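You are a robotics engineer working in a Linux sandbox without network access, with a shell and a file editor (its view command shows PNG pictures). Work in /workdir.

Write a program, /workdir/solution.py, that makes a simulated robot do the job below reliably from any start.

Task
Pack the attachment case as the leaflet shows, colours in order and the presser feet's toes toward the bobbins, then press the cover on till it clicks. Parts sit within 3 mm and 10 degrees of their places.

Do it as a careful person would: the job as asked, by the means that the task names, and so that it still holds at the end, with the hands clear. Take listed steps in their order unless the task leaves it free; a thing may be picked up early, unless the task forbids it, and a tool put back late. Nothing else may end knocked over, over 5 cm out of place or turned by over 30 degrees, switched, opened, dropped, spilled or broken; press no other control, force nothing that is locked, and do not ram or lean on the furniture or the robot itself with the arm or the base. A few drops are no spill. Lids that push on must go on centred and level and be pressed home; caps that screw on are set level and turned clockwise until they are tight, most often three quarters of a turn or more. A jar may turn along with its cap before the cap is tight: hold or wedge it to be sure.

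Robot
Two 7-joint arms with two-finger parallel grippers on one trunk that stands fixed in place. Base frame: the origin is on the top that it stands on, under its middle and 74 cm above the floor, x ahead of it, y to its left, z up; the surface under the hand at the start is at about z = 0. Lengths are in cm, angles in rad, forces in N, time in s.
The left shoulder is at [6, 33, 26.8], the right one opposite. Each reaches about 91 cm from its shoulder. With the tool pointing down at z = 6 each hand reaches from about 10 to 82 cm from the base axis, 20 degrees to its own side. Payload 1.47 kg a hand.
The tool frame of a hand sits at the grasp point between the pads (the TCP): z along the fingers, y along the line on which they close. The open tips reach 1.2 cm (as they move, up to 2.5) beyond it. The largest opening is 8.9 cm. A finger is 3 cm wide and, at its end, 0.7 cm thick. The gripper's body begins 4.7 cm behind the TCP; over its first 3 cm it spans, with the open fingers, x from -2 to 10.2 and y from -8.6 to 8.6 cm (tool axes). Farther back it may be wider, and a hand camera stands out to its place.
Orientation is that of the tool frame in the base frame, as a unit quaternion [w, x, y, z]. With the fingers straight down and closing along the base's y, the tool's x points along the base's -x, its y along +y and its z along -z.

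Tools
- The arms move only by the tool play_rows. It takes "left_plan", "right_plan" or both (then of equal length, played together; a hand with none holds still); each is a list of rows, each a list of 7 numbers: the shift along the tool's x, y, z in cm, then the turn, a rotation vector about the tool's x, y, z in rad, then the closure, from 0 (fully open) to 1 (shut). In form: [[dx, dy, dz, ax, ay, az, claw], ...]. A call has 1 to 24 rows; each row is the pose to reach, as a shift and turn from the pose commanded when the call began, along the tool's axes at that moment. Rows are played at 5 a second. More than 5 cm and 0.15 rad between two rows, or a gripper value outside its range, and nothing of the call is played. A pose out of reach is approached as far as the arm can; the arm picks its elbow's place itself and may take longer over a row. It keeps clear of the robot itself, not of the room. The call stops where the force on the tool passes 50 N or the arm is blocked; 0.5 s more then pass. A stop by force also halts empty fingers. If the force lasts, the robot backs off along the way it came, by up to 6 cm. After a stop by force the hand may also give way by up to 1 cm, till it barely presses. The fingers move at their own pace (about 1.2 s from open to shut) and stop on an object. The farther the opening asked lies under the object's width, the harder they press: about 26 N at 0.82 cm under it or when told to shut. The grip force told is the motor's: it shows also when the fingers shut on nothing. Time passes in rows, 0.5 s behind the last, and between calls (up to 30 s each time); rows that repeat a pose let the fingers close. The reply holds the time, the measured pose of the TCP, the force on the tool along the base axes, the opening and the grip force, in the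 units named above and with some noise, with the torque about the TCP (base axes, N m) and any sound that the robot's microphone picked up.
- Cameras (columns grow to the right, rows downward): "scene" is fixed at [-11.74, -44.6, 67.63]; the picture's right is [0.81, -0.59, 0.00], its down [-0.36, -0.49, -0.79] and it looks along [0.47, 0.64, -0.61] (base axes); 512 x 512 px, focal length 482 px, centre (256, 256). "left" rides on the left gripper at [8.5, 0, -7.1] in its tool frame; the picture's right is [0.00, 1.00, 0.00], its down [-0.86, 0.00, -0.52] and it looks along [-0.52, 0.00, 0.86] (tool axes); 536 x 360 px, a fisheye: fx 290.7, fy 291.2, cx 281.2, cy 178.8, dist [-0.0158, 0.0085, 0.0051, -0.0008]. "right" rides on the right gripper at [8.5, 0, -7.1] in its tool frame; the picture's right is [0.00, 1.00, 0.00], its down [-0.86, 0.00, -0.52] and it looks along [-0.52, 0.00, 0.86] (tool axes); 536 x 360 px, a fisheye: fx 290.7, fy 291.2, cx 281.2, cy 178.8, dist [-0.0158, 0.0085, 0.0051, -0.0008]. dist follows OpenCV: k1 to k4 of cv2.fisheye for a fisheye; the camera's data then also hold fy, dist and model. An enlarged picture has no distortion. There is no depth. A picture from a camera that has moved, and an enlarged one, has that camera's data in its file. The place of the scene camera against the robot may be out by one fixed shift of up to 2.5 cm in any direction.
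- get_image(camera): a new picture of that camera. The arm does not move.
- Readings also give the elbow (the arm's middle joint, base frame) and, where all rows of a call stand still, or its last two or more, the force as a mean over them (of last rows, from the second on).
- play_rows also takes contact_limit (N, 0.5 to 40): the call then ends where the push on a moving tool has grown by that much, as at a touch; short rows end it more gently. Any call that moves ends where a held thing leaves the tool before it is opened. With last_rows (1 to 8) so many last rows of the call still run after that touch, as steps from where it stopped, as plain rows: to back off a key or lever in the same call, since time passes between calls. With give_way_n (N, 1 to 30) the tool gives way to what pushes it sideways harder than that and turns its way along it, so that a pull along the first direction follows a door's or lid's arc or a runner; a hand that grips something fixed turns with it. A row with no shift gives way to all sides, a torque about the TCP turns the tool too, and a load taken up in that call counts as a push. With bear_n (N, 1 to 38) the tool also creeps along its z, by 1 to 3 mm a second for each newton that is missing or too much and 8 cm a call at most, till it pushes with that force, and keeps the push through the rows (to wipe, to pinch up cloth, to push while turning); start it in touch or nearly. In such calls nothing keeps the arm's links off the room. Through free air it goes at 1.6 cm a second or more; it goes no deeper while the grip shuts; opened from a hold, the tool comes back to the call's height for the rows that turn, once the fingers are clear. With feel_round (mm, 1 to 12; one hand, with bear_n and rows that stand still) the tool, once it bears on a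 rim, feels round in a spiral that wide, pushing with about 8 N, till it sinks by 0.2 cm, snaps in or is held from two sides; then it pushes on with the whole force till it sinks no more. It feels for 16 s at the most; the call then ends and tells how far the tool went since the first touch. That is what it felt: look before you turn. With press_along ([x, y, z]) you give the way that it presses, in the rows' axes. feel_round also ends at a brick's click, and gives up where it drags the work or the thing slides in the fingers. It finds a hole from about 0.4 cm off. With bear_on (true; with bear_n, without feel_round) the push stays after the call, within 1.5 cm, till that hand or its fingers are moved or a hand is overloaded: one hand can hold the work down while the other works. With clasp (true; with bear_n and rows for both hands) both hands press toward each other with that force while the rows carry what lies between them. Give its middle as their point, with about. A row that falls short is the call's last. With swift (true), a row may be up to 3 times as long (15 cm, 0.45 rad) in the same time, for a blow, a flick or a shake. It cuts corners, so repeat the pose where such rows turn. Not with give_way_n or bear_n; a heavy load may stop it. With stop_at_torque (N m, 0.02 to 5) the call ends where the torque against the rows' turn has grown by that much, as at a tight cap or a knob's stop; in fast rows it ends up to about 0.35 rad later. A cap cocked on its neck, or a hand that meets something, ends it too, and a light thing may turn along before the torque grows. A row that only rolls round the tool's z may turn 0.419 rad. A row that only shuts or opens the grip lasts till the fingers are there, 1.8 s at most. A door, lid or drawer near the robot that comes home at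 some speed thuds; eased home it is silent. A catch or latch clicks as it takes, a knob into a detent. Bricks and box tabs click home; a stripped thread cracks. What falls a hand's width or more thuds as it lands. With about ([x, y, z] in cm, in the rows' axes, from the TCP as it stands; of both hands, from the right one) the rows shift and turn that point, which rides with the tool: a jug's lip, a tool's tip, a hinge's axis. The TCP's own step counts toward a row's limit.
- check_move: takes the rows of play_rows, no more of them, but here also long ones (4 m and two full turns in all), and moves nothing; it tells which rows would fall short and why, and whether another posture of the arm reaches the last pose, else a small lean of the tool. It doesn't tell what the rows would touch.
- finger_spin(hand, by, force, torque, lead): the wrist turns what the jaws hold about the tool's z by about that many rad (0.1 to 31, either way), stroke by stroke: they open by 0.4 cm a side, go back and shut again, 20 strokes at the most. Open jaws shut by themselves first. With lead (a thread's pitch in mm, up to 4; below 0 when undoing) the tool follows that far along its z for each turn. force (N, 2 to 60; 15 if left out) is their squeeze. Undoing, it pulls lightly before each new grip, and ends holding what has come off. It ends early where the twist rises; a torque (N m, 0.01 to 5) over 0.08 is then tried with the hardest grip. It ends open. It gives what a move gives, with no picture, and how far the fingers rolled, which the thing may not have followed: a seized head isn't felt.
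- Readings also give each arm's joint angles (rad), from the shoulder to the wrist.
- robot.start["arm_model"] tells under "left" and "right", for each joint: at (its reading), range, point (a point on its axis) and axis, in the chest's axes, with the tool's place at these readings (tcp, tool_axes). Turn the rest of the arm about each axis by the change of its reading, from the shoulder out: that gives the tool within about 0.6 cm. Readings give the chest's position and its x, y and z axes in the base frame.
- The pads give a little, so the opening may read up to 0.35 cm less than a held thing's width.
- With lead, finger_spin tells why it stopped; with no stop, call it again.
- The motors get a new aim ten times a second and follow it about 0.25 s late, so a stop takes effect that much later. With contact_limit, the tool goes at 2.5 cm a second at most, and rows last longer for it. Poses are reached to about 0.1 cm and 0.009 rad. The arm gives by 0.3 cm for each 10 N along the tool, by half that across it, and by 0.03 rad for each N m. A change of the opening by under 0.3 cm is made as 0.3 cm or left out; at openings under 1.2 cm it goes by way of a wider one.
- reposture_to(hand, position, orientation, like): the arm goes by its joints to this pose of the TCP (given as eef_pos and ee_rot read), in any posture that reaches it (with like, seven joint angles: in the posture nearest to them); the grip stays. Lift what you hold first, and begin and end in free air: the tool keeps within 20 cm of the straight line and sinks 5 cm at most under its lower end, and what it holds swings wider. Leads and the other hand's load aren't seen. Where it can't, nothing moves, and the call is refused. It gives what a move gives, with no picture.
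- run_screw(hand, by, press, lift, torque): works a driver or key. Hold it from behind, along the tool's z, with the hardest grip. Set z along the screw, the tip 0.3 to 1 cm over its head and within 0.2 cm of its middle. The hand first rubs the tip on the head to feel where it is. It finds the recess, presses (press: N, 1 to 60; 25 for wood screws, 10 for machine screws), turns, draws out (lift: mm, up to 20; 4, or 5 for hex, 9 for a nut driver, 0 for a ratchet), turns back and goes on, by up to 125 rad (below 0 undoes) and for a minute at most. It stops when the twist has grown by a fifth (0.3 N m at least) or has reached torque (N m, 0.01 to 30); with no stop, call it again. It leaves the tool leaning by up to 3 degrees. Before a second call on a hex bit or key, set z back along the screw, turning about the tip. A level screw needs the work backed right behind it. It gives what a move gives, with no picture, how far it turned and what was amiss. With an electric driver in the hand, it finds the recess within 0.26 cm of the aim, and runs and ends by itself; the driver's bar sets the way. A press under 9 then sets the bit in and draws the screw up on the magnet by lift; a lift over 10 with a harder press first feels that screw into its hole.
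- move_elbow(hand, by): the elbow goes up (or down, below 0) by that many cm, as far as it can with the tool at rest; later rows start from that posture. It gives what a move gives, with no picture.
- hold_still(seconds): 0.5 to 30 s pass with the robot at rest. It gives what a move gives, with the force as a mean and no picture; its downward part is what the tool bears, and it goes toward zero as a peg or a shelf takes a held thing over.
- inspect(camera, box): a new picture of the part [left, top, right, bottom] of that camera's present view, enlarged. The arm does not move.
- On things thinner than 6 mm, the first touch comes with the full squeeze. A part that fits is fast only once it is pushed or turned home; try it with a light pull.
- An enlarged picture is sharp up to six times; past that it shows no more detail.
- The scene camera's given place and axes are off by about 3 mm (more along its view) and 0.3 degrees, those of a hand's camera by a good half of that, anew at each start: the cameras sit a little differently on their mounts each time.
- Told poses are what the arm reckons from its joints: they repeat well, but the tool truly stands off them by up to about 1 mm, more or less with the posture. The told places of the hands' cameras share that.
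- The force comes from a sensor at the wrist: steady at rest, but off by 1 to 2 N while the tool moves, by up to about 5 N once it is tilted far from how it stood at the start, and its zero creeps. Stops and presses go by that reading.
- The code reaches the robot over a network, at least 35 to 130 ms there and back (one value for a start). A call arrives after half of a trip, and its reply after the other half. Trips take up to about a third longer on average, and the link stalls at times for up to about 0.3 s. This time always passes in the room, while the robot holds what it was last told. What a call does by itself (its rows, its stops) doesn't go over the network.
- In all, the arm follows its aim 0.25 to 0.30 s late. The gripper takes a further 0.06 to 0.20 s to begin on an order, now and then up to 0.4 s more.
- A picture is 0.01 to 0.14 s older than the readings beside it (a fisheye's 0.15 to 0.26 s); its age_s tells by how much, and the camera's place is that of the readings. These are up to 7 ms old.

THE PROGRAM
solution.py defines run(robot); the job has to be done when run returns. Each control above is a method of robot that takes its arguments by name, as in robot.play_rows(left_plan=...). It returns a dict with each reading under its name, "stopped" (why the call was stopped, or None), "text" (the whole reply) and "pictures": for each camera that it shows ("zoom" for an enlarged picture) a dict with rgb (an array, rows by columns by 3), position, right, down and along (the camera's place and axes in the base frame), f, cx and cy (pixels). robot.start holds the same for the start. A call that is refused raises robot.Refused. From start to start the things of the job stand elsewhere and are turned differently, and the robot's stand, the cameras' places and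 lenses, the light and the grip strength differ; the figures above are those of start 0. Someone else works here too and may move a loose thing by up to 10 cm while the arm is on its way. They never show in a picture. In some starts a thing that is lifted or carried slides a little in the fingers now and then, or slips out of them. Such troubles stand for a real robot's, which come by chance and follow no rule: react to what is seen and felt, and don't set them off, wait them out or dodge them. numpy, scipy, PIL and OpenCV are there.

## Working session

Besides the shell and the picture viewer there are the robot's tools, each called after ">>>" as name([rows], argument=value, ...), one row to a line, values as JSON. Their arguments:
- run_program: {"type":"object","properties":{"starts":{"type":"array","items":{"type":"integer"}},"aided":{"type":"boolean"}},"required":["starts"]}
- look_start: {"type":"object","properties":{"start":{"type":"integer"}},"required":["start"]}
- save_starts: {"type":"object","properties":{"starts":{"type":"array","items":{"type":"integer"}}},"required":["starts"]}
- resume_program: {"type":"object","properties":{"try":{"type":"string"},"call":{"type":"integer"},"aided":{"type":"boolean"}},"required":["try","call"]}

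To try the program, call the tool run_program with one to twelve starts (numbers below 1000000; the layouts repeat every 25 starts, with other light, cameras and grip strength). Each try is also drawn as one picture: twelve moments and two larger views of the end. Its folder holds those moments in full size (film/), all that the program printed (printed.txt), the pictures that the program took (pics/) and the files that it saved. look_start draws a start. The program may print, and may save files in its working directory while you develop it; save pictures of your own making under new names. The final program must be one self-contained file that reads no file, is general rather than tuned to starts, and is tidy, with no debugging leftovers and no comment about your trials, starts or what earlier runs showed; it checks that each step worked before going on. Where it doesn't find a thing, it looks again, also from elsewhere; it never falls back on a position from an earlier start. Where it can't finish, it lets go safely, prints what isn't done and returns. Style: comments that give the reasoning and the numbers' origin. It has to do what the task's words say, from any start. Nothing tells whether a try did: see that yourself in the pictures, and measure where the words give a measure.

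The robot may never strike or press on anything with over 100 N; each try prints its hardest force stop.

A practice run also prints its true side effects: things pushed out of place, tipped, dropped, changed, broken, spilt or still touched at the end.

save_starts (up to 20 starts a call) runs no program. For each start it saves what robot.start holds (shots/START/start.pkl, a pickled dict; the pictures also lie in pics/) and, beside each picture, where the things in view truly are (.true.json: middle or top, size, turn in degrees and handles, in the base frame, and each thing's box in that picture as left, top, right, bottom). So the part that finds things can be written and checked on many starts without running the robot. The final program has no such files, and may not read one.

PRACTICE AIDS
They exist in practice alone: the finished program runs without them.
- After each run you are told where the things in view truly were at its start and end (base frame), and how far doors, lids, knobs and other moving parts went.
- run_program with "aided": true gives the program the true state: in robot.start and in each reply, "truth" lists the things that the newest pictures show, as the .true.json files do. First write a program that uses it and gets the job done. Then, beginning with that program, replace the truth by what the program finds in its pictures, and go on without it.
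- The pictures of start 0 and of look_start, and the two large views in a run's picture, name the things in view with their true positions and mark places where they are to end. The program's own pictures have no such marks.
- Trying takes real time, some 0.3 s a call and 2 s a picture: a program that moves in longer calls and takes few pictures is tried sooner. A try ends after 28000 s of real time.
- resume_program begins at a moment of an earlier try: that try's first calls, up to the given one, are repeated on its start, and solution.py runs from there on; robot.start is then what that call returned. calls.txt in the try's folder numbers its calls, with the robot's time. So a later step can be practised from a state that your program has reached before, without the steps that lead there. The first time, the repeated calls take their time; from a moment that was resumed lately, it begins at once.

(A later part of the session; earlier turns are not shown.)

>>> run_program(starts=[24,15,22])

```text
start 24: the program ran to its end; ended at 723 s after 444 calls; force stops 0; side effects: none; picture: runs/029_start24/film.png
truly, at the start (base frame, cm): plastic bobbin middle [40.0, -15.1, 0.5], turned -138.0 degrees; plastic bobbin middle [15.0, -4.5, 0.5], turned -113.0 degrees; plastic bobbin middle [37.5, 5.7, 0.5], turned -63.0 degrees; plastic bobbin middle [17.2, -29.2, 0.5], turned 63.0 degrees; bobbin case middle [36.3, -9.4, 0.7], turned -103.0 degrees; bobbin case middle [26.8, -23.6, 0.7], turned 0.0 degrees; zip foot middle [32.1, -33.8, 1.2], turned 172.0 degrees; gliding foot middle [38.1, -21.4, 1.2], turned -64.0 degrees; hemming foot middle [29.4, -6.5, 1.2], turned -35.0 degrees; needle pack middle [23.3, -12.5, 0.8], turned -120.0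 degrees; needle pack middle [7.9, -2.4, 0.8], turned -65.0 degrees; oil bottle middle [25.3, -37.8, 2.1], turned 132.0 degrees; seam guide middle [10.7, 6.4, 0.8], turned 140.0 degrees; clear cover middle [29.1, 37.3, 3.5], turned 115.0 degrees; case leaflet middle [52.4, 11.9, 13.3], turned -91.0 degrees; attachment case middle [26.0, 8.5, 1.3], turned -90.0 degrees
truly, at the end (base frame, cm): plastic bobbin middle [21.5, 16.1, 2.1], turned -137.0 degrees; plastic bobbin middle [21.5, 12.4, 2.1], turned -113.0 degrees; plastic bobbin middle [21.5, 8.8, 2.1], turned -155.0 degrees; plastic bobbin middle [21.5, 5.2, 2.1], turned 160.0 degrees; bobbin case middle [25.7, 1.1, 1.9], turned -90.0 degrees; bobbin case middle [21.7, 1.1, 1.9], turned 90.0 degrees; zip foot middle [25.8, 16.2, 2.4], turned -90.0 degrees; gliding foot middle [25.8, 12.6, 2.4], turned -90.0 degrees; hemming foot middle [25.8, 9.0, 2.4], turned -90.0 degrees; needle pack middle [30.4, 14.8, 2.0], turned -90.0 degrees; needle pack middle [30.4, 8.8, 2.0], turned -90.0 degrees; oil bottle middle [30.1, 1.5, 3.3], turned -138.0 degrees; seam guide middle [25.8, 5.1, 2.0], turned 90.0 degrees; clear cover middle [26.0, 8.5, 4.5], turned 90.0 degrees; winder leaflet middle [32.9, -75.0, 13.3], turned -90.0 degrees
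purple needle pack: no arm can take it where it lies
purple needle pack: it slipped out of the fingers
seam guide: it is not where it was
All parts are packed, and the cover has clicked home.

start 15: the program ran to its end; ended at 571 s after 391 calls; force stops 0; side effects: none; picture: runs/029_start15/film.png
truly, at the start (base frame, cm): plastic bobbin middle [43.2, -17.5, 0.5], turned 134.0 degrees; plastic bobbin middle [31.9, -3.1, 0.5], turned -164.0 degrees; plastic bobbin middle [15.5, 4.2, 0.5], turned -33.0 degrees; plastic bobbin middle [23.9, 6.9, 0.5], turned 150.0 degrees; bobbin case middle [38.4, 7.5, 0.7], turned 86.0 degrees; bobbin case middle [48.7, 13.4, 0.7], turned 97.0 degrees; zip foot middle [20.7, -3.9, 1.2], turned 137.0 degrees; gliding foot middle [49.1, 35.1, 1.2], turned 73.0 degrees; hemming foot middle [46.9, 6.6, 1.2], turned -1.0 degrees; needle pack middle [33.3, 4.8, 0.8], turned 98.0 degrees; needle pack middle [49.6, -10.4, 0.8], turned -46.0 degrees; oil bottle middle [14.3, 16.4, 2.1], turned 176.0 degrees; seam guide middle [60.1, -10.9, 0.8], turned 127.0 degrees; clear cover middle [27.5, 52.3, 3.5], turned -44.0 degrees; case leaflet middle [63.2, 25.4, 13.3], turned -90.0 degrees; attachment case middle [36.0, 23.5, 1.3], turned -90.0 degrees
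truly, at the end (base frame, cm): plastic bobbin middle [31.5, 31.0, 2.1], turned -141.0 degrees; plastic bobbin middle [31.5, 27.4, 2.1], turned -67.0 degrees; plastic bobbin middle [31.5, 23.8, 2.1], turned 67.0 degrees; plastic bobbin middle [31.5, 20.2, 2.1], turned -114.0 degrees; bobbin case middle [31.6, 16.1, 1.9], turned 90.0 degrees; bobbin case middle [35.7, 16.2, 1.9], turned 90.0 degrees; zip foot middle [35.8, 31.3, 2.4], turned -90.0 degrees; gliding foot middle [35.8, 27.6, 2.4], turned -90.0 degrees; hemming foot middle [35.8, 24.0, 2.4], turned -90.0 degrees; needle pack middle [40.3, 29.9, 2.0], turned -90.0 degrees; needle pack middle [40.4, 23.7, 2.0], turned -90.0 degrees; oil bottle middle [40.0, 16.6, 3.3], turned 176.0 degrees; seam guide middle [35.8, 20.1, 2.0], turned 90.0 degrees; clear cover middle [36.0, 23.5, 4.5], turned -90.0 degrees; winder leaflet middle [42.9, -60.0, 13.3], turned -90.0 degrees; scrap tray middle [19.0, -79.5, 1.3], turned -90.0 degrees
All parts are packed, and the cover has clicked home.

start 22: the program ran to its end; ended at 577 s after 401 calls; force stops 0; side effects: none; picture: runs/029_start22/film.png
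truly, at the start (base frame, cm): plastic bobbin middle [25.5, 14.6, 0.5], turned -100.0 degrees; plastic bobbin middle [22.6, 19.5, 0.5], turned -33.0 degrees; plastic bobbin middle [21.2, -18.9, 0.5], turned -125.0 degrees; plastic bobbin middle [34.3, 6.6, 0.5], turned -56.0 degrees; bobbin case middle [62.6, -6.8, 0.7], turned -16.0 degrees; bobbin case middle [32.5, -4.6, 0.7], turned 78.0 degrees; zip foot middle [58.9, -18.3, 1.2], turned -49.0 degrees; gliding foot middle [56.4, -6.3, 1.2], turned 166.0 degrees; hemming foot middle [44.1, -12.6, 1.2], turned 170.0 degrees; needle pack middle [47.1, -1.1, 0.8], turned 175.0 degrees; needle pack middle [51.6, -7.7, 0.8], turned -59.0 degrees; oil bottle middle [22.7, -6.6, 2.1], turned -32.0 degrees; seam guide middle [41.5, 3.3, 0.8], turned 163.0 degrees; clear cover middle [22.8, 49.2, 3.5], turned 41.0 degrees; case leaflet middle [61.2, 23.4, 13.3], turned -86.0 degrees; attachment case middle [36.0, 23.5, 1.3], turned -90.0 degrees
truly, at the end (base frame, cm): plastic bobbin middle [31.4, 31.0, 2.1], turned -101.0 degrees; plastic bobbin middle [31.4, 27.4, 2.1], turned -32.0 degrees; plastic bobbin middle [31.5, 23.8, 2.1], turned -125.0 degrees; plastic bobbin middle [31.5, 20.2, 2.1], turned -56.0 degrees; bobbin case middle [31.7, 16.2, 1.9], turned 90.0 degrees; bobbin case middle [35.7, 16.1, 1.9], turned 90.0 degrees; zip foot middle [35.7, 31.2, 2.4], turned -90.0 degrees; gliding foot middle [35.8, 27.6, 2.4], turned -90.0 degrees; hemming foot middle [35.7, 24.1, 2.4], turned -90.0 degrees; needle pack middle [40.4, 29.9, 2.0], turned -90.0 degrees; needle pack middle [40.4, 23.7, 2.0], turned -90.0 degrees; oil bottle middle [40.0, 16.5, 3.3], turned -32.0 degrees; seam guide middle [35.8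, 20.1, 2.0], turned -90.0 degrees; clear cover middle [36.0, 23.5, 4.5], turned -90.0 degrees; winder leaflet middle [42.9, -60.0, 13.3], turned -90.0 degrees; scrap tray middle [19.0, -79.5, 1.3], turned -90.0 degrees
hemming foot: it slipped out of the fingers
hemming foot: it is not where it was
All parts are packed, and the cover has clicked home.
```

```bash
cd /workdir && cat v/simbatch1.txt; for n in 24 15 22; do echo "--- $n"; grep -v "elbow\|rollout failed\|no route\|speck\|case fit\|option.*None\|in seat" runs/029_start$n/log.txt | grep "walls\|survey \|leaflet\|clutter\|MISHAP\|DROP\|STOP\|press\|pull\|REFUSED\|mount\|study" | cut -c1-220; done
```

```text
0 11  ok t 440 cpu 18 steps 32 max 9 drops 2 puts 2 failopt 2 parks 4 j3 0.8 top 7.2 mis 6 
3 11  BAD ['cover', 'red bobbin'] t 810 cpu 105 steps 45 max 12 drops 4 puts 4 failopt 16 parks 20 j3 1.2 top 10.5 mis 14 {'stand', 'orange needle pack'}
6 11  ok t 395 cpu 36 steps 26 max 8 drops 1 puts 3 failopt 23 parks 4 j3 0.7 top 7.1 mis 3 {'oil bottle'}
9 11  ok t 595 cpu 31 steps 37 max 9 drops 3 puts 6 failopt 7 parks 6 j3 1.4 top 8.2 mis 6 
12 11  BAD ['cover', 'purple needle pack'] t 386 cpu 43 steps 34 max 12 drops 1 puts 2 failopt 30 parks 4 j3 0.8 top 5.4 mis 9 {'oil bottle'}
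13 11  ok t 483 cpu 20 steps 34 max 7 drops 2 puts 3 failopt 0 parks 5 j3 1.0 top 7.0 mis 6 
14 11  ok t 534 cpu 25 steps 34 max 9 drops 3 puts 6 failopt 0 parks 5 j3 0.7 top 7.3 mis 5 {'bobbin case'}
16 11  ok t 481 cpu 16 steps 32 max 11 drops 4 puts 1 failopt 1 parks 5 j3 1.0 top 7.5 mis 6 
21 11  BAD ['cover', 'bobbin case'] t 622 cpu 46 steps 42 max 12 drops 3 puts 11 failopt 20 parks 5 j3 1.2 top 4.6 mis 6 
22 11  ok t 442 cpu 17 steps 31 max 8 drops 2 puts 1 failopt 0 parks 6 j3 0.9 top 7.3 mis 6 {'purple needle pack'}
23 11  ok t 513 cpu 32 steps 36 max 8 drops 2 puts 7 failopt 11 parks 4 j3 1.3 top 7.1 mis 5 
24 11  ok t 546 cpu 30 steps 37 max 8 drops 3 puts 7 failopt 2 parks 5 j3 0.9 top 7.3 mis 6 
0 12  ok t 413 cpu 18 steps 27 max 11 drops 4 puts 2 failopt 0 parks 4 j3 0.9 top 7.2 mis 4 
3 12  ok t 532 cpu 40 steps 31 max 7 drops 4 puts 5 failopt 12 parks 8 j3 0.9 top 10.4 mis 4 
6 12  BAD ['cover', 'zip foot'] t 449 cpu 44 steps 32 max 12 drops 4 puts 4 failopt 26 parks 6 j3 0.8 top 5.2 mis 7 
9 12  ok t 502 cpu 25 steps 33 max 9 drops 4 puts 3 failopt 7 parks 6 j3 1.2 top 8.2 mis 7 
12 12  ok t 469 cpu 18 steps 32 max 7 drops 4 puts 3 failopt 1 parks 4 j3 1.3 top 7.1 mis 6 
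13 12  ok t 483 cpu 20 steps 33 max 9 drops 4 puts 4 failopt 0 parks 5 j3 1.3 top 7.3 mis 5 {'gliding foot'}
14 12  ok t 405 cpu 45 steps 26 max 7 drops 4 puts 1 failopt 8 parks 6 j3 0.7 top 7.3 mis 5 {'zip foot', 'cal0'}
16 12  ok t 430 cpu 18 steps 29 max 11 drops 4 puts 2 failopt 0 parks 3 j3 0.8 top 7.3 mis 5 
21 12  ok t 467 cpu 21 steps 35 max 9 drops 4 puts 3 failopt 0 parks 3 j3 1.1 top 7.1 mis 8 
22 12  ok t 472 cpu 17 steps 25 max 5 drops 4 puts 1 failopt 0 parks 8 j3 0.9 top 7.0 mis 4 
--- 24
   6.3 walls left [ -inf -102.] [63.5 73.5]
  37.0 walls right [ -inf -103.] [64.  73.5]
  54.4 leaflet 0.78084546 [42.718 12.011] -90.96721156630531
  54.4 survey 4 [ -inf -103.] [64.  73.5] 
  54.4 clutter 12 (array([  20. , -102.5,    0. ]), array([ 60., -54.,  27.]))
  81.6 mount 5 [-0.065  0.05  -0.1    0.001 -0.003 -0.001 25.974  8.498  0.009 -1.572] [0.578 0.392 1.28  0.377 0.332 0.607]
 375.2 mount 5 [-0.013 -0.177  0.158 -0.001 -0.001 -0.003 26.023  8.508  0.02  -1.566] [0.503 0.203 0.426 0.273 0.753 0.247]
 387.4 MISHAP purple needle pack no arm can take it where it lies
 400.7 clutter 12 (array([  20. , -102.5,    0. ]), array([ 60., -54.,  27.]))
 418.4 study purple needle pack 2 0.65 at [ 7.794 -2.351  0.836] lean 0.05 lowest -0.05
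 462.2 right STOP stopped in row 15 (right hand): the held thing left the tool; the commanded pose is now the measured one HEARD None at [ 32.27 -12.87   5.48] gap 3.92 F [ 0.1 -0.3  0.2]
 462.2 DROP purple needle pack [ 29.773 -12.208   3.305] 3.92
 463.8 MISHAP purple needle pack it slipped out of the fingers
 469.4 clutter 12 (array([  20. , -102.5,    0. ]), array([ 60., -54.,  27.]))
 478.4 study purple needle pack 2 0.72 at [ 28.34  -10.367   0.698] lean 0.00 lowest -0.06
 556.2 MISHAP seam guide it is not where it was
 559.4 clutter 12 (array([  20. , -102.5,    0. ]), array([ 60., -54.,  27.]))
 590.1 study seam guide 2 0.68 at [ 6.682 15.508  0.501] lean 0.03 lowest -0.35
 710.0 left STOP stopped in row 8 (left hand): the force on the tool changed by as much as was asked; the commanded pose now lies on the row's line, as far along as the tool got HEARD snap at [26.02  8.54  8.93] gap 1.59
 710.0 press 28 [26.02  8.54  8.93] [-0.9  0.8  0.3] snap stopped in row 8 (left hand): the force on the tool changed by as much as was asked; the commanded pose now lies on the row's line, as far along as the tool got
--- 15
  10.2 walls left [-inf -72.] [74.  88.5]
  31.6 walls right [-inf -87.] [74.  88.5]
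  48.5 leaflet 0.86923546 [53.922 25.371] -90.13994994282042
  48.5 survey 4 [-inf -87.] [74.  88.5] 
  48.5 clutter 11 (array([ 32. , -86.5,   0. ]), array([ 76. , -38.5,  27. ]))
  77.2 mount 5 [-0.112 -0.153 -0.085  0.002 -0.001 -0.005 36.045 23.466 -0.02  -1.568] [0.846 0.641 0.345 0.326 0.459 0.264]
 424.4 mount 5 [ 0.145  0.027 -0.046 -0.001  0.001 -0.002 36.04  23.53   0.007 -1.571] [1.923 1.272 2.423 2.419 1.049 0.747]
 559.6 left STOP stopped in row 11 (left hand): the force on the tool changed by as much as was asked; the commanded pose now lies on the row's line, as far along as the tool got HEARD snap at [35.99 23.36  8.65] gap 1.6
 559.6 press 28 [35.99 23.36  8.65] [ 0.  -4.2 -2.5] snap stopped in row 11 (left hand): the force on the tool changed by as much as was asked; the commanded pose now lies on the row's line, as far along as the tool got
--- 22
   9.6 walls left [ -inf -77.5] [74.  87.5]
  30.0 walls right [ -inf -84.5] [74.  88.5]
  43.2 leaflet 0.8199577 [51.734 22.546] -85.96439872042659
  43.2 survey 4 [ -inf -84.5] [74.  88.5] 
  43.2 clutter 9 (array([ 32., -75.,   0.]), array([ 60., -39.,  27.]))
  73.6 mount 5 [-0.068 -0.09   0.42   0.     0.004 -0.004 36.012 23.486 -0.078 -1.567] [0.828 1.298 1.379 0.6   0.655 0.435]
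 146.6 mount 5 [-0.06   0.125  0.215  0.001 -0.002 -0.    36.063 23.476  0.037 -1.569] [0.904 0.594 0.833 0.417 0.596 0.845]
 321.1 right STOP stopped in row 9 (right hand): the held thing left the tool; the commanded pose is now the measured one HEARD None at [40.84 -0.35  6.14] gap 0.24 F [-0.4  0.4  0.1]
 321.1 DROP hemming foot [41.366  0.377  3.952] 0.24
 322.7 MISHAP hemming foot it slipped out of the fingers
 326.8 clutter 9 (array([ 32., -75.,   0.]), array([ 60., -39.,  27.]))
 338.2 study hemming foot 2 0.76 at [43.452 -6.332  1.161] lean 0.01 lowest -0.05
 344.0 MISHAP hemming foot it is not where it was
 348.6 clutter 9 (array([ 32., -75.,   0.]), array([ 60., -39.,  27.]))
 360.1 study hemming foot 2 0.78 at [ 45.293 -14.26    1.223] lean 0.00 lowest 0.02
 567.9 left STOP stopped in row 9 (left hand): the force on the tool changed by as much as was asked; the commanded pose now lies on the row's line, as far along as the tool got HEARD snap at [36.02 23.55  8.82] gap 1.59
 567.9 press 28 [36.02 23.55  8.82] [-1.3  1.2 -1.1] snap stopped in row 9 (left hand): the force on the tool changed by as much as was asked; the commanded pose now lies on the row's line, as far along as the tool got
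```

View /workdir/runs/029_start24/film.png

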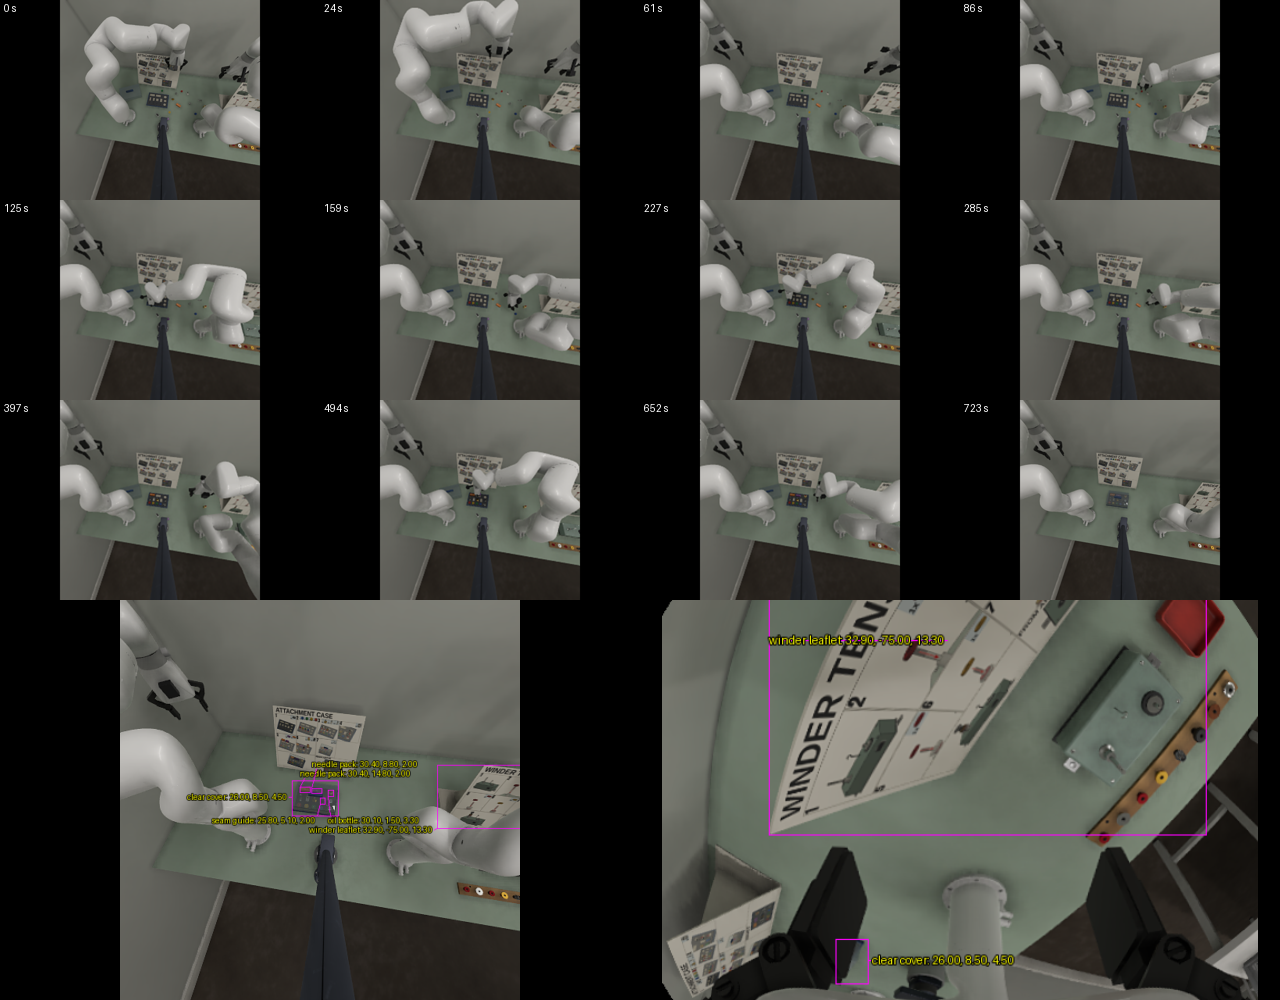

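```bash
cd /workdir && for f in 3_11 12_11 21_11 6_12; do echo "--- $f"; grep "==\|SIM\|MISHAP\|HIT\|set down\|option.*[0-9]$\|not found" v/sim_$f.txt | cut -c1-170 | awk '{print}' | grep -n "" | sed -n '1,200p' | grep -A40 -m1 "SIMDROP\|SIMMOVE" | head -0; done; grep "==\|SIM\|MISHAP\|HIT\|set down\|not found" v/sim_12_11.txt | cut -c1-150 | tail -42
```

```text
--- 3_11
--- 12_11
--- 21_11
--- 6_12
== hemming foot [25.4 -1.5  1.2]
SIMMOVE hemming foot [32.264  0.984  1.2  ]
MISHAP hemming foot it is not where it was
== hemming foot False
== hemming foot [32.26  0.98  1.2 ]
== bobbin case [ 26.7  -33.1    0.79]
== bobbin case [37.3  22.7   0.79]
== orange needle pack [ 28.1  -27.5    0.75]
== purple needle pack [ 51.   -18.3    0.75]
SIMMOVE purple needle pack [ 57.02  -12.861   0.75 ]
MISHAP purple needle pack it is not where it was
== purple needle pack False
== purple needle pack [ 57.02 -12.86   0.75]
MISHAP purple needle pack no arm can take it where it lies
== purple needle pack False
== purple needle pack [ 57.02 -12.86   0.75]
MISHAP purple needle pack no arm can take it where it lies
== purple needle pack False
== purple needle pack [ 57.02 -12.86   0.75]
MISHAP purple needle pack no arm can take it where it lies
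== purple needle pack False
== purple needle pack [ 57.02 -12.86   0.75]
MISHAP purple needle pack no arm can take it where it lies
== purple needle pack False
== purple needle pack [ 57.02 -12.86   0.75]
MISHAP purple needle pack no arm can take it where it lies
== purple needle pack False
== oil bottle [22.2  -8.8   2.15]
SIMDROP oil bottle [28.637 -1.32   2.051] lean 3.14 floor 0
HIT oil bottle
HIT oil bottle
HIT oil bottle
MISHAP oil bottle it slipped out of the fingers
== oil bottle False
== oil bottle [28.64 -1.32  2.05]
set down [-0.1    0.209  0.016] lean 1.69 fall 0.02
== oil bottle False
== oil bottle [28.4  -5.79  1.28]
set down [0.004 0.232 0.016] lean 0.12 fall 0.02
== oil bottle False
== oil bottle [ 34.5  -20.27   2.15]
== seam guide [ 38.6 -11.    0.8]
```

```bash
cd /workdir && grep "==\|SIM\|MISHAP\|HIT\|set down\|not found" v/sim_3_11.txt | cut -c1-150 | head -52; echo; grep "==\|SIM\|MISHAP\|HIT\|set down\|not found" v/sim_21_11.txt | cut -c1-150 | grep -A32 -m1 "== bobbin case"; echo;  grep "==\|SIM\|MISHAP\|HIT\|set down\|not found" v/sim_6_12.txt | cut -c1-150 | grep -A30 -m1 "== zip"
```

```text
== red bobbin [  9.2  -19.4    0.45]
SIMMOVE red bobbin [  5.442 -24.433   0.45 ]
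MISHAP red bobbin it is not where it was
== red bobbin False
== red bobbin [  5.44 -24.43   0.45]
MISHAP red bobbin no arm can take it where it lies
== red bobbin False
== red bobbin [  5.44 -24.43   0.45]
MISHAP red bobbin no arm can take it where it lies
== red bobbin False
== red bobbin [  5.44 -24.43   0.45]
MISHAP red bobbin no arm can take it where it lies
== red bobbin False
== red bobbin [  5.44 -24.43   0.45]
MISHAP red bobbin no arm can take it where it lies
== red bobbin False
== red bobbin [  5.44 -24.43   0.45]
MISHAP red bobbin no arm can take it where it lies
== red bobbin False
== yellow bobbin [ 36.8  -36.1    0.45]
SIMMOVE yellow bobbin [ 29.715 -33.715   0.45 ]
MISHAP yellow bobbin it is not where it was
== yellow bobbin False
== yellow bobbin [ 29.71 -33.72   0.45]
== green bobbin [ 40.6  -55.4    0.45]
== blue bobbin [ 54.4  -36.9    0.45]
SIMMOVE blue bobbin [ 46.239 -38.673   0.45 ]
MISHAP blue bobbin it is not where it was
== blue bobbin False
== blue bobbin [ 46.24 -38.67   0.45]
== zip foot [ 31.5 -38.8   1.2]
== gliding foot [ 22.7 -34.6   1.2]
== hemming foot [ 49.5 -34.7   1.2]
SIMMOVE hemming foot [ 57.943 -34.792   1.2  ]
MISHAP hemming foot it is not where it was
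== hemming foot False
== hemming foot [ 57.94 -34.79   1.2 ]
set down [-0.03  -0.029 -0.106] lean 0.00 fall -0.11
== hemming foot [ 52.47 -44.53   1.2 ]
== bobbin case [ 19.3  -41.     0.79]
set down [ 0.048 -0.002 -0.112] lean 0.00 fall -0.11
== bobbin case [ 21.55 -60.     0.79]
== bobbin case [ 40.   -44.4    0.79]
== orange needle pack [ 33.6  -29.1    0.75]
SIMDROP orange needle pack [ 36.098 -23.453   2.4  ] lean 1.57 floor 0
HIT orange needle pack
HIT orange needle pack
HIT orange needle pack
MISHAP orange needle pack it slipped out of the fingers
== orange needle pack False
== orange needle pack [ 36.1  -23.45   2.4 ]
set down [-0.141 -0.184  0.016] lean 0.12 fall 0.02

== bobbin case [ 38.6  -64.5    0.79]
SIMDROP bobbin case [ 36.086 -39.322   1.033] lean 2.65 floor 0
MISHAP bobbin case it slipped out of the fingers
== bobbin case False
== bobbin case [ 36.09 -39.32   1.03]
set down [ 0.047 -0.012 -0.112] lean 1.70 fall 0.00
== bobbin case False
== bobbin case [ 44.05 -42.51   1.13]
set down [ 0.047 -0.01  -0.112] lean 1.07 fall -0.11
== bobbin case False
== bobbin case [ 52.05 -42.51   1.13]
set down [ 0.045 -0.017 -0.112] lean 1.07 fall -0.11
== bobbin case False
== bobbin case [ 49.54 -50.02   1.13]
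set down [-0.033 -0.035 -0.112] lean 1.07 fall -0.11
== bobbin case False
== bobbin case [ 57.47 -50.04   1.13]
set down [-0.198 -0.12   0.016] lean 0.62 fall 0.02
== bobbin case False
== bobbin case [ 20.8  -49.8    0.79]
set down [-0.012 -0.046 -0.112] lean 0.00 fall -0.11
== bobbin case [ 26.99 -56.05   0.79]
== orange needle pack [ 40.4  -57.6    0.75]
SIMMOVE orange needle pack [ 47.973 -59.219   0.75 ]
MISHAP orange needle pack it is not where it was
== orange needle pack False
== orange needle pack [ 47.97 -59.22   0.75]
SIMDROP orange needle pack [ 47.831 -42.792   0.758] lean 3.14 floor 0
MISHAP orange needle pack it slipped out of the fingers
== orange needle pack False
== orange needle pack [ 47.83 -42.79   0.76]
SIMDROP orange needle pack [ 46.654 -46.5     0.758] lean 3.14 floor 0
MISHAP orange needle pack it slipped out of the fingers

== zip foot [ 9.8 -4.4  1.2]
SIMDROP zip foot [19.809  2.908  2.168] lean 2.41 floor 1.57
MISHAP zip foot it slipped out of the fingers
== zip foot False
== zip foot [19.81  2.91  2.17]
SIMDROP zip foot [20.682 -3.723  1.635] lean 1.74 floor 0
MISHAP zip foot it slipped out of the fingers
== zip foot False
== zip foot [20.68 -3.72  1.64]
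SIMDROP zip foot [25.299 -4.563  0.598] lean 2.41 floor 0
MISHAP zip foot it slipped out of the fingers
== zip foot False
== zip foot [25.3  -4.56  0.6 ]
MISHAP zip foot no way was found to carry it
== zip foot False
== zip foot [25.3  -4.56  0.6 ]
set down [-0.048  0.003 -0.112] lean 1.46 fall -0.11
== zip foot False
== zip foot [ 22.45 -10.     1.8 ]
set down [-0.125  0.195  0.016] lean 0.12 fall 0.02
== zip foot False
== gliding foot [ 14.4 -14.1   1.2]
SIMMOVE gliding foot [ 19.398 -17.686   1.2  ]
MISHAP gliding foot it is not where it was
== gliding foot False
== gliding foot [ 19.4  -17.69   1.2 ]
== hemming foot [ 35.8 -23.2   1.2]
== bobbin case [37.6  -9.7   0.79]
== bobbin case [ 24.   -21.1    0.79]
== orange needle pack [ 30.9  -17.4    0.75]
SIMMOVE orange needle pack [ 37.199 -20.637   0.75 ]
```

```bash
cd /workdir && grep -v "elbow\|rollout failed\|speck\|case fit" v/sim_21_11.txt | cut -c1-170 | grep -A46 -m1 "== bobbin case \[ 44.05" ; echo; grep -v "elbow\|speck\|case fit" v/sim_12_11.txt | cut -c1-190 | grep -A14 -m1 "== purple needle pack \[ 57"; echo; grep -v "elbow\|speck\|case fit" v/sim_3_11.txt | cut -c1-190 | grep -A14 -m1 "== red bobbin \[  5"; cat v/simbatch1.txt | tail -14
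```

```text
== bobbin case [ 44.05 -42.51   1.13]
option right bobbin case cost 9.8 w 2.30 1.4 lean 0.00 put -0.50 twists -0.01 -0.00 goal [ 52.7 -42.6   0.9] 11
gripped 2.1966903874595443 [ 0. -0.  0.] [0. 0. 0.]
carry 8 top 3.0
set down [ 0.047 -0.01  -0.112] lean 1.07 fall -0.11
== bobbin case False
study views 2
== bobbin case [ 52.05 -42.51   1.13]
option right bobbin case cost 9.8 w 2.30 1.4 lean 0.00 put -0.50 twists -0.00 -0.00 goal [ 50.1 -50.3   0.9] 11
gripped 2.196690387558015 [0. 0. 0.] [0. 0. 0.]
carry 9 top 2.9
set down [ 0.045 -0.017 -0.112] lean 1.07 fall -0.11
== bobbin case False
study views 2
== bobbin case [ 49.54 -50.02   1.13]
option right bobbin case cost 10.8 w 2.30 1.4 lean 0.00 put -0.50 twists -0.00 -1.99 goal [ 57.  -50.5   0.9] 11
gripped 2.1966903875323003 [-0. -0. -0.] [0. 0. 0.]
carry 19 top 2.8
set down [-0.033 -0.035 -0.112] lean 1.07 fall -0.11
== bobbin case False
study views 2
== bobbin case [ 57.47 -50.04   1.13]
no route right [ 57.8 -51.2  12.2] [ 59.8 -47.6   7.1] [-0.317  0.345  0.007  1.928 -0.12   0.818  1.088]
option right bobbin case cost 5.9 w 2.30 1.4 lean 0.50 put 0.95 twists 1.12 1.03 goal [ 56.9 -58.    0.5] None
no route right [ 57.8 -51.2  12.2] [ 59.8 -47.6   7.1] [-0.317  0.345  0.007  1.928 -0.12   0.818  1.088]
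option right bobbin case cost 6.9 w 2.30 1.4 lean 0.50 put 0.95 twists 1.12 1.03 goal [ 51.9 -58.    0.5] None
option right bobbin case cost 7.0 w 2.30 1.4 lean 0.00 put 0.95 twists 1.13 1.02 goal [ 56.6 -58.2   0.6] 19
gripped 2.1966903872893213 [-0.  0.  0.] [0. 0. 0.]
carry 11 top 2.6
set down [-0.198 -0.12   0.016] lean 0.62 fall 0.02
== bobbin case False
study views 2
== bobbin case [ 20.8  -49.8    0.79]
option right bobbin case cost 3.1 w 2.30 1.4 lean 0.50 put -0.50 twists -1.08 -0.99 goal [ 27.  -56.   -0.1] 18
gripped 2.199864783603197 [0. 0. 0.] [0. 0. 0.]
carry 8 top 2.5
set down [-0.012 -0.046 -0.112] lean 0.00 fall -0.11
== bobbin case [ 26.99 -56.05   0.79]
option right bobbin case cost 0.8 w 2.30 1.4 lean 0.00 put 0.00 twists -0.48 -1.87 goal [ 35.7 -23.9   1.2] 8
gripped 2.199821037809348 [0. 0. 0.] [0. 0. 0.]
carry 17 top 4.3
probe bobbin case short -0.11 side [0. 0.] [0. 0. 0.]
== orange needle pack [ 40.4  -57.6    0.75]
option right orange needle pack cost 4.1 w 4.80 1.4 lean 0.00 put 0.00 twists 0.17 -0.59 goal [ 40.4 -10.1   1.2] 16
SIMMOVE orange needle pack [ 47.973 -59.219   0.75 ]
orange needle pack: it is not where it was
MISHAP orange needle pack it is not where it was

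== purple needle pack [ 57.02 -12.86   0.75]
rollout failed ('ik', 23, 37, array([-0.16,  0.04,  0.29,  2.54, -1.3 ,  0.01,  1.29]))
rollout failed ('ik', 24, 34, array([-0.2 ,  0.08,  0.23,  2.47, -1.65, -0.09,  1.49]))
rollout failed ('ik', 22, 34, array([-0.37, -0.15,  0.35,  2.75, -1.17, -0.04,  1.2 ]))
rollout failed ('ik', 22, 40, array([-0.23, -0.11,  0.32,  2.7 , -1.12,  0.03,  1.23]))
rollout failed ('room', array([ 4.5, 13.4, 44.8, 13.2]), array([7., 7., 7., 7.]))
rollout failed ('room', array([ 4.6, 13.4, 46. , 11.4]), array([7., 7., 7., 7.]))
rollout failed ('room', array([ 4.5, 13.4, 45. , 13.2]), array([7., 7., 7., 7.]))
rollout failed ('ik', 27, 40, array([-0.19,  0.03,  0.23,  2.54, -1.51, -0.05,  1.43]))
rollout failed ('room', array([ 4.5, 13.4, 46. , 13.2]), array([7., 7., 7., 7.]))
rollout failed ('room', array([ 4.9, 13.4, 45.6, 13.2]), array([7., 7., 7., 7.]))
no route right [ 53.5 -15.6  10.9] [ 55.7 -18.1   5.6] [0.005 0.186 0.331 2.259 0.016 0.516 2.785]
option right purple needle pack cost 12.1 w 4.80 0.7 lean 0.90 put 0.90 twists 0.98 1.04 goal [ 47.5 -20.5   0. ] None
rollout failed ('ik', 7, 16, array([ 0.25,  0.23,  0.04,  2.46,  2.66,  0.47, -2.89]))
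rollout failed ('ik', 8, 16, array([ 0.17,  0.2 , -0.02,  2.51,  2.65,  0.49, -2.88]))

== red bobbin [  5.44 -24.43   0.45]
red bobbin: no arm can take it where it lies
MISHAP red bobbin no arm can take it where it lies
== red bobbin False
rollout failed ('ik', 33, 34, array([ 0.38,  0.29,  1.1 ,  2.26, -0.29,  0.6 ,  2.84]))
rollout failed ('ik', 35, 35, array([ 0.7 ,  0.3 ,  0.81,  2.19, -0.25,  0.58,  2.89]))
rollout failed ('ik', 36, 35, array([ 0.85,  0.24,  0.67,  2.23, -0.12,  0.56,  2.8 ]))
rollout failed ('ik', 8, 34, array([ 2.88, -1.21,  0.3 ,  2.89,  0.23,  1.54, -0.51]))
REFUSED reposture [-10.656 -39.023  30.419]
parked right [ 27.612 -66.679  36.   ] -1.0
rollout failed ('ik', 33, 34, array([ 0.38,  0.29,  1.1 ,  2.26, -0.29,  0.6 ,  2.84]))
rollout failed ('ik', 35, 35, array([ 0.7 ,  0.3 ,  0.81,  2.19, -0.25,  0.58,  2.89]))
rollout failed ('ik', 36, 35, array([ 0.85,  0.24,  0.67,  2.23, -0.12,  0.56,  2.8 ]))
no route left [  6.8 -20.2  10.6] [  4.2 -20.1  10.6] [ 1.1    0.282  0.447  2.158 -0.101  0.542  2.872]
no route left [  6.8 -20.2  10.6] [ -0.1 -20.8   9.4] [ 1.1    0.282  0.447  2.158 -0.101  0.542  2.872]
22 11  ok t 442 cpu 17 steps 31 max 8 drops 2 puts 1 failopt 0 parks 6 j3 0.9 top 7.3 mis 6 {'purple needle pack'}
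23 11  ok t 513 cpu 32 steps 36 max 8 drops 2 puts 7 failopt 11 parks 4 j3 1.3 top 7.1 mis 5 
24 11  ok t 546 cpu 30 steps 37 max 8 drops 3 puts 7 failopt 2 parks 5 j3 0.9 top 7.3 mis 6 
0 12  ok t 413 cpu 18 steps 27 max 11 drops 4 puts 2 failopt 0 parks 4 j3 0.9 top 7.2 mis 4 
3 12  ok t 532 cpu 40 steps 31 max 7 drops 4 puts 5 failopt 12 parks 8 j3 0.9 top 10.4 mis 4 
6 12  BAD ['cover', 'zip foot'] t 449 cpu 44 steps 32 max 12 drops 4 puts 4 failopt 26 parks 6 j3 0.8 top 5.2 mis 7 
9 12  ok t 502 cpu 25 steps 33 max 9 drops 4 puts 3 failopt 7 parks 6 j3 1.2 top 8.2 mis 7 
12 12  ok t 469 cpu 18 steps 32 max 7 drops 4 puts 3 failopt 1 parks 4 j3 1.3 top 7.1 mis 6 
13 12  ok t 483 cpu 20 steps 33 max 9 drops 4 puts 4 failopt 0 parks 5 j3 1.3 top 7.3 mis 5 {'gliding foot'}
14 12  ok t 405 cpu 45 steps 26 max 7 drops 4 puts 1 failopt 8 parks 6 j3 0.7 top 7.3 mis 5 {'zip foot', 'cal0'}
16 12  ok t 430 cpu 18 steps 29 max 11 drops 4 puts 2 failopt 0 parks 3 j3 0.8 top 7.3 mis 5 
21 12  ok t 467 cpu 21 steps 35 max 9 drops 4 puts 3 failopt 0 parks 3 j3 1.1 top 7.1 mis 8 
22 12  ok t 472 cpu 17 steps 25 max 5 drops 4 puts 1 failopt 0 parks 8 j3 0.9 top 7.0 mis 4 
23 12  ok t 482 cpu 28 steps 34 max 9 drops 4 puts 3 failopt 9 parks 4 j3 1.3 top 7.2 mis 7 
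```

```bash
cd /workdir && grep -v "elbow\|speck\|case fit" v/sim_12_11.txt | cut -c1-190 | awk '/== purple needle pack \[ 57/{c++} c>=1 && c<=2' | grep "option\|no route\|==" | head -50; tail -14 v/simbatch1.txt
```

```text
== purple needle pack [ 57.02 -12.86   0.75]
no route right [ 53.5 -15.6  10.9] [ 55.7 -18.1   5.6] [0.005 0.186 0.331 2.259 0.016 0.516 2.785]
option right purple needle pack cost 12.1 w 4.80 0.7 lean 0.90 put 0.90 twists 0.98 1.04 goal [ 47.5 -20.5   0. ] None
no route right [ 56.1 -16.7   5.7] [ 44.5 -17.9   5.7] [ 0.08   0.445 -0.029  2.159  1.417  0.872 -2.441]
option right purple needle pack cost 13.0 w 4.80 0.7 lean 0.90 put 0.90 twists 0.98 -1.04 goal [ 47.5 -20.5   0. ] None
no route right [ 53.5 -15.6  10.9] [ 55.9 -17.2   7. ] [0.005 0.186 0.331 2.259 0.016 0.516 2.785]
option right purple needle pack cost 14.4 w 4.80 0.7 lean 0.45 put 0.45 twists 0.99 1.05 goal [ 47.5 -20.5   0. ] None
no route right [ 56.3 -15.9   5.4] [ 49.5 -22.8   5.4] [ 0.264  0.391 -0.026  2.137  0.844  0.556 -1.803]
option right purple needle pack cost 14.9 w 4.80 0.7 lean 0.45 put 0.45 twists 0.99 2.05 goal [ 47.5 -20.5   0. ] None
no route right [ 53.5 -15.6  10.9] [ 55.9 -17.5   6.9] [0.005 0.186 0.331 2.259 0.016 0.516 2.785]
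option right purple needle pack cost 22.2 w 4.80 0.7 lean 0.50 put -0.50 twists -2.15 -1.94 goal [ 47.5 -20.5   0. ] None
no route right [ 53.5 -15.6  10.9] [ 55.9 -17.5   6.9] [0.005 0.186 0.331 2.259 0.016 0.516 2.785]
option right purple needle pack cost 23.2 w 4.80 0.7 lean 0.50 put -0.50 twists -2.15 -1.94 goal [ 47.5 -25.5   0. ] None
== purple needle pack False
no route left [45.2 41.  36. ] [ 54.  -13.7  11.4] [-0.2   -0.26   0.     1.934 -0.     1.468  0.   ]
== purple needle pack [ 57.02 -12.86   0.75]
no route right [ 53.5 -15.6  10.9] [ 55.7 -18.1   5.6] [0.032 0.184 0.304 2.259 0.027 0.516 2.778]
option right purple needle pack cost 12.1 w 4.80 0.7 lean 0.90 put 0.90 twists 0.98 1.04 goal [ 47.5 -20.5   0. ] None
no route right [ 56.1 -16.7   5.7] [ 44.5 -17.9   5.7] [ 0.08   0.445 -0.029  2.159  1.417  0.872 -2.441]
option right purple needle pack cost 13.0 w 4.80 0.7 lean 0.90 put 0.90 twists 0.98 -1.04 goal [ 47.5 -20.5   0. ] None
no route right [ 53.5 -15.6  10.9] [ 55.9 -17.2   7. ] [0.032 0.184 0.304 2.259 0.027 0.516 2.778]
option right purple needle pack cost 14.4 w 4.80 0.7 lean 0.45 put 0.45 twists 0.99 1.05 goal [ 47.5 -20.5   0. ] None
no route right [ 56.3 -15.9   5.4] [ 49.5 -22.8   5.4] [ 0.264  0.391 -0.026  2.137  0.844  0.556 -1.803]
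option right purple needle pack cost 14.9 w 4.80 0.7 lean 0.45 put 0.45 twists 0.99 2.05 goal [ 47.5 -20.5   0. ] None
no route right [ 53.5 -15.6  10.9] [ 55.9 -17.5   6.9] [0.032 0.184 0.304 2.259 0.027 0.516 2.778]
option right purple needle pack cost 22.2 w 4.80 0.7 lean 0.50 put -0.50 twists -2.15 -1.94 goal [ 47.5 -20.5   0. ] None
no route right [ 53.5 -15.6  10.9] [ 55.9 -17.5   6.9] [0.032 0.184 0.304 2.259 0.027 0.516 2.778]
option right purple needle pack cost 23.2 w 4.80 0.7 lean 0.50 put -0.50 twists -2.15 -1.94 goal [ 47.5 -25.5   0. ] None
== purple needle pack False
no route left [45.2 41.  36. ] [ 54.  -13.7  11.4] [-0.2   -0.26   0.     1.934 -0.     1.468  0.   ]
23 11  ok t 513 cpu 32 steps 36 max 8 drops 2 puts 7 failopt 11 parks 4 j3 1.3 top 7.1 mis 5 
24 11  ok t 546 cpu 30 steps 37 max 8 drops 3 puts 7 failopt 2 parks 5 j3 0.9 top 7.3 mis 6 
0 12  ok t 413 cpu 18 steps 27 max 11 drops 4 puts 2 failopt 0 parks 4 j3 0.9 top 7.2 mis 4 
3 12  ok t 532 cpu 40 steps 31 max 7 drops 4 puts 5 failopt 12 parks 8 j3 0.9 top 10.4 mis 4 
6 12  BAD ['cover', 'zip foot'] t 449 cpu 44 steps 32 max 12 drops 4 puts 4 failopt 26 parks 6 j3 0.8 top 5.2 mis 7 
9 12  ok t 502 cpu 25 steps 33 max 9 drops 4 puts 3 failopt 7 parks 6 j3 1.2 top 8.2 mis 7 
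12 12  ok t 469 cpu 18 steps 32 max 7 drops 4 puts 3 failopt 1 parks 4 j3 1.3 top 7.1 mis 6 
13 12  ok t 483 cpu 20 steps 33 max 9 drops 4 puts 4 failopt 0 parks 5 j3 1.3 top 7.3 mis 5 {'gliding foot'}
14 12  ok t 405 cpu 45 steps 26 max 7 drops 4 puts 1 failopt 8 parks 6 j3 0.7 top 7.3 mis 5 {'zip foot', 'cal0'}
16 12  ok t 430 cpu 18 steps 29 max 11 drops 4 puts 2 failopt 0 parks 3 j3 0.8 top 7.3 mis 5 
21 12  ok t 467 cpu 21 steps 35 max 9 drops 4 puts 3 failopt 0 parks 3 j3 1.1 top 7.1 mis 8 
22 12  ok t 472 cpu 17 steps 25 max 5 drops 4 puts 1 failopt 0 parks 8 j3 0.9 top 7.0 mis 4 
23 12  ok t 482 cpu 28 steps 34 max 9 drops 4 puts 3 failopt 9 parks 4 j3 1.3 top 7.2 mis 7 
24 12  ok t 579 cpu 31 steps 38 max 9 drops 4 puts 7 failopt 4 parks 5 j3 1.5 top 8.3 mis 6 {'gliding foot'}
```

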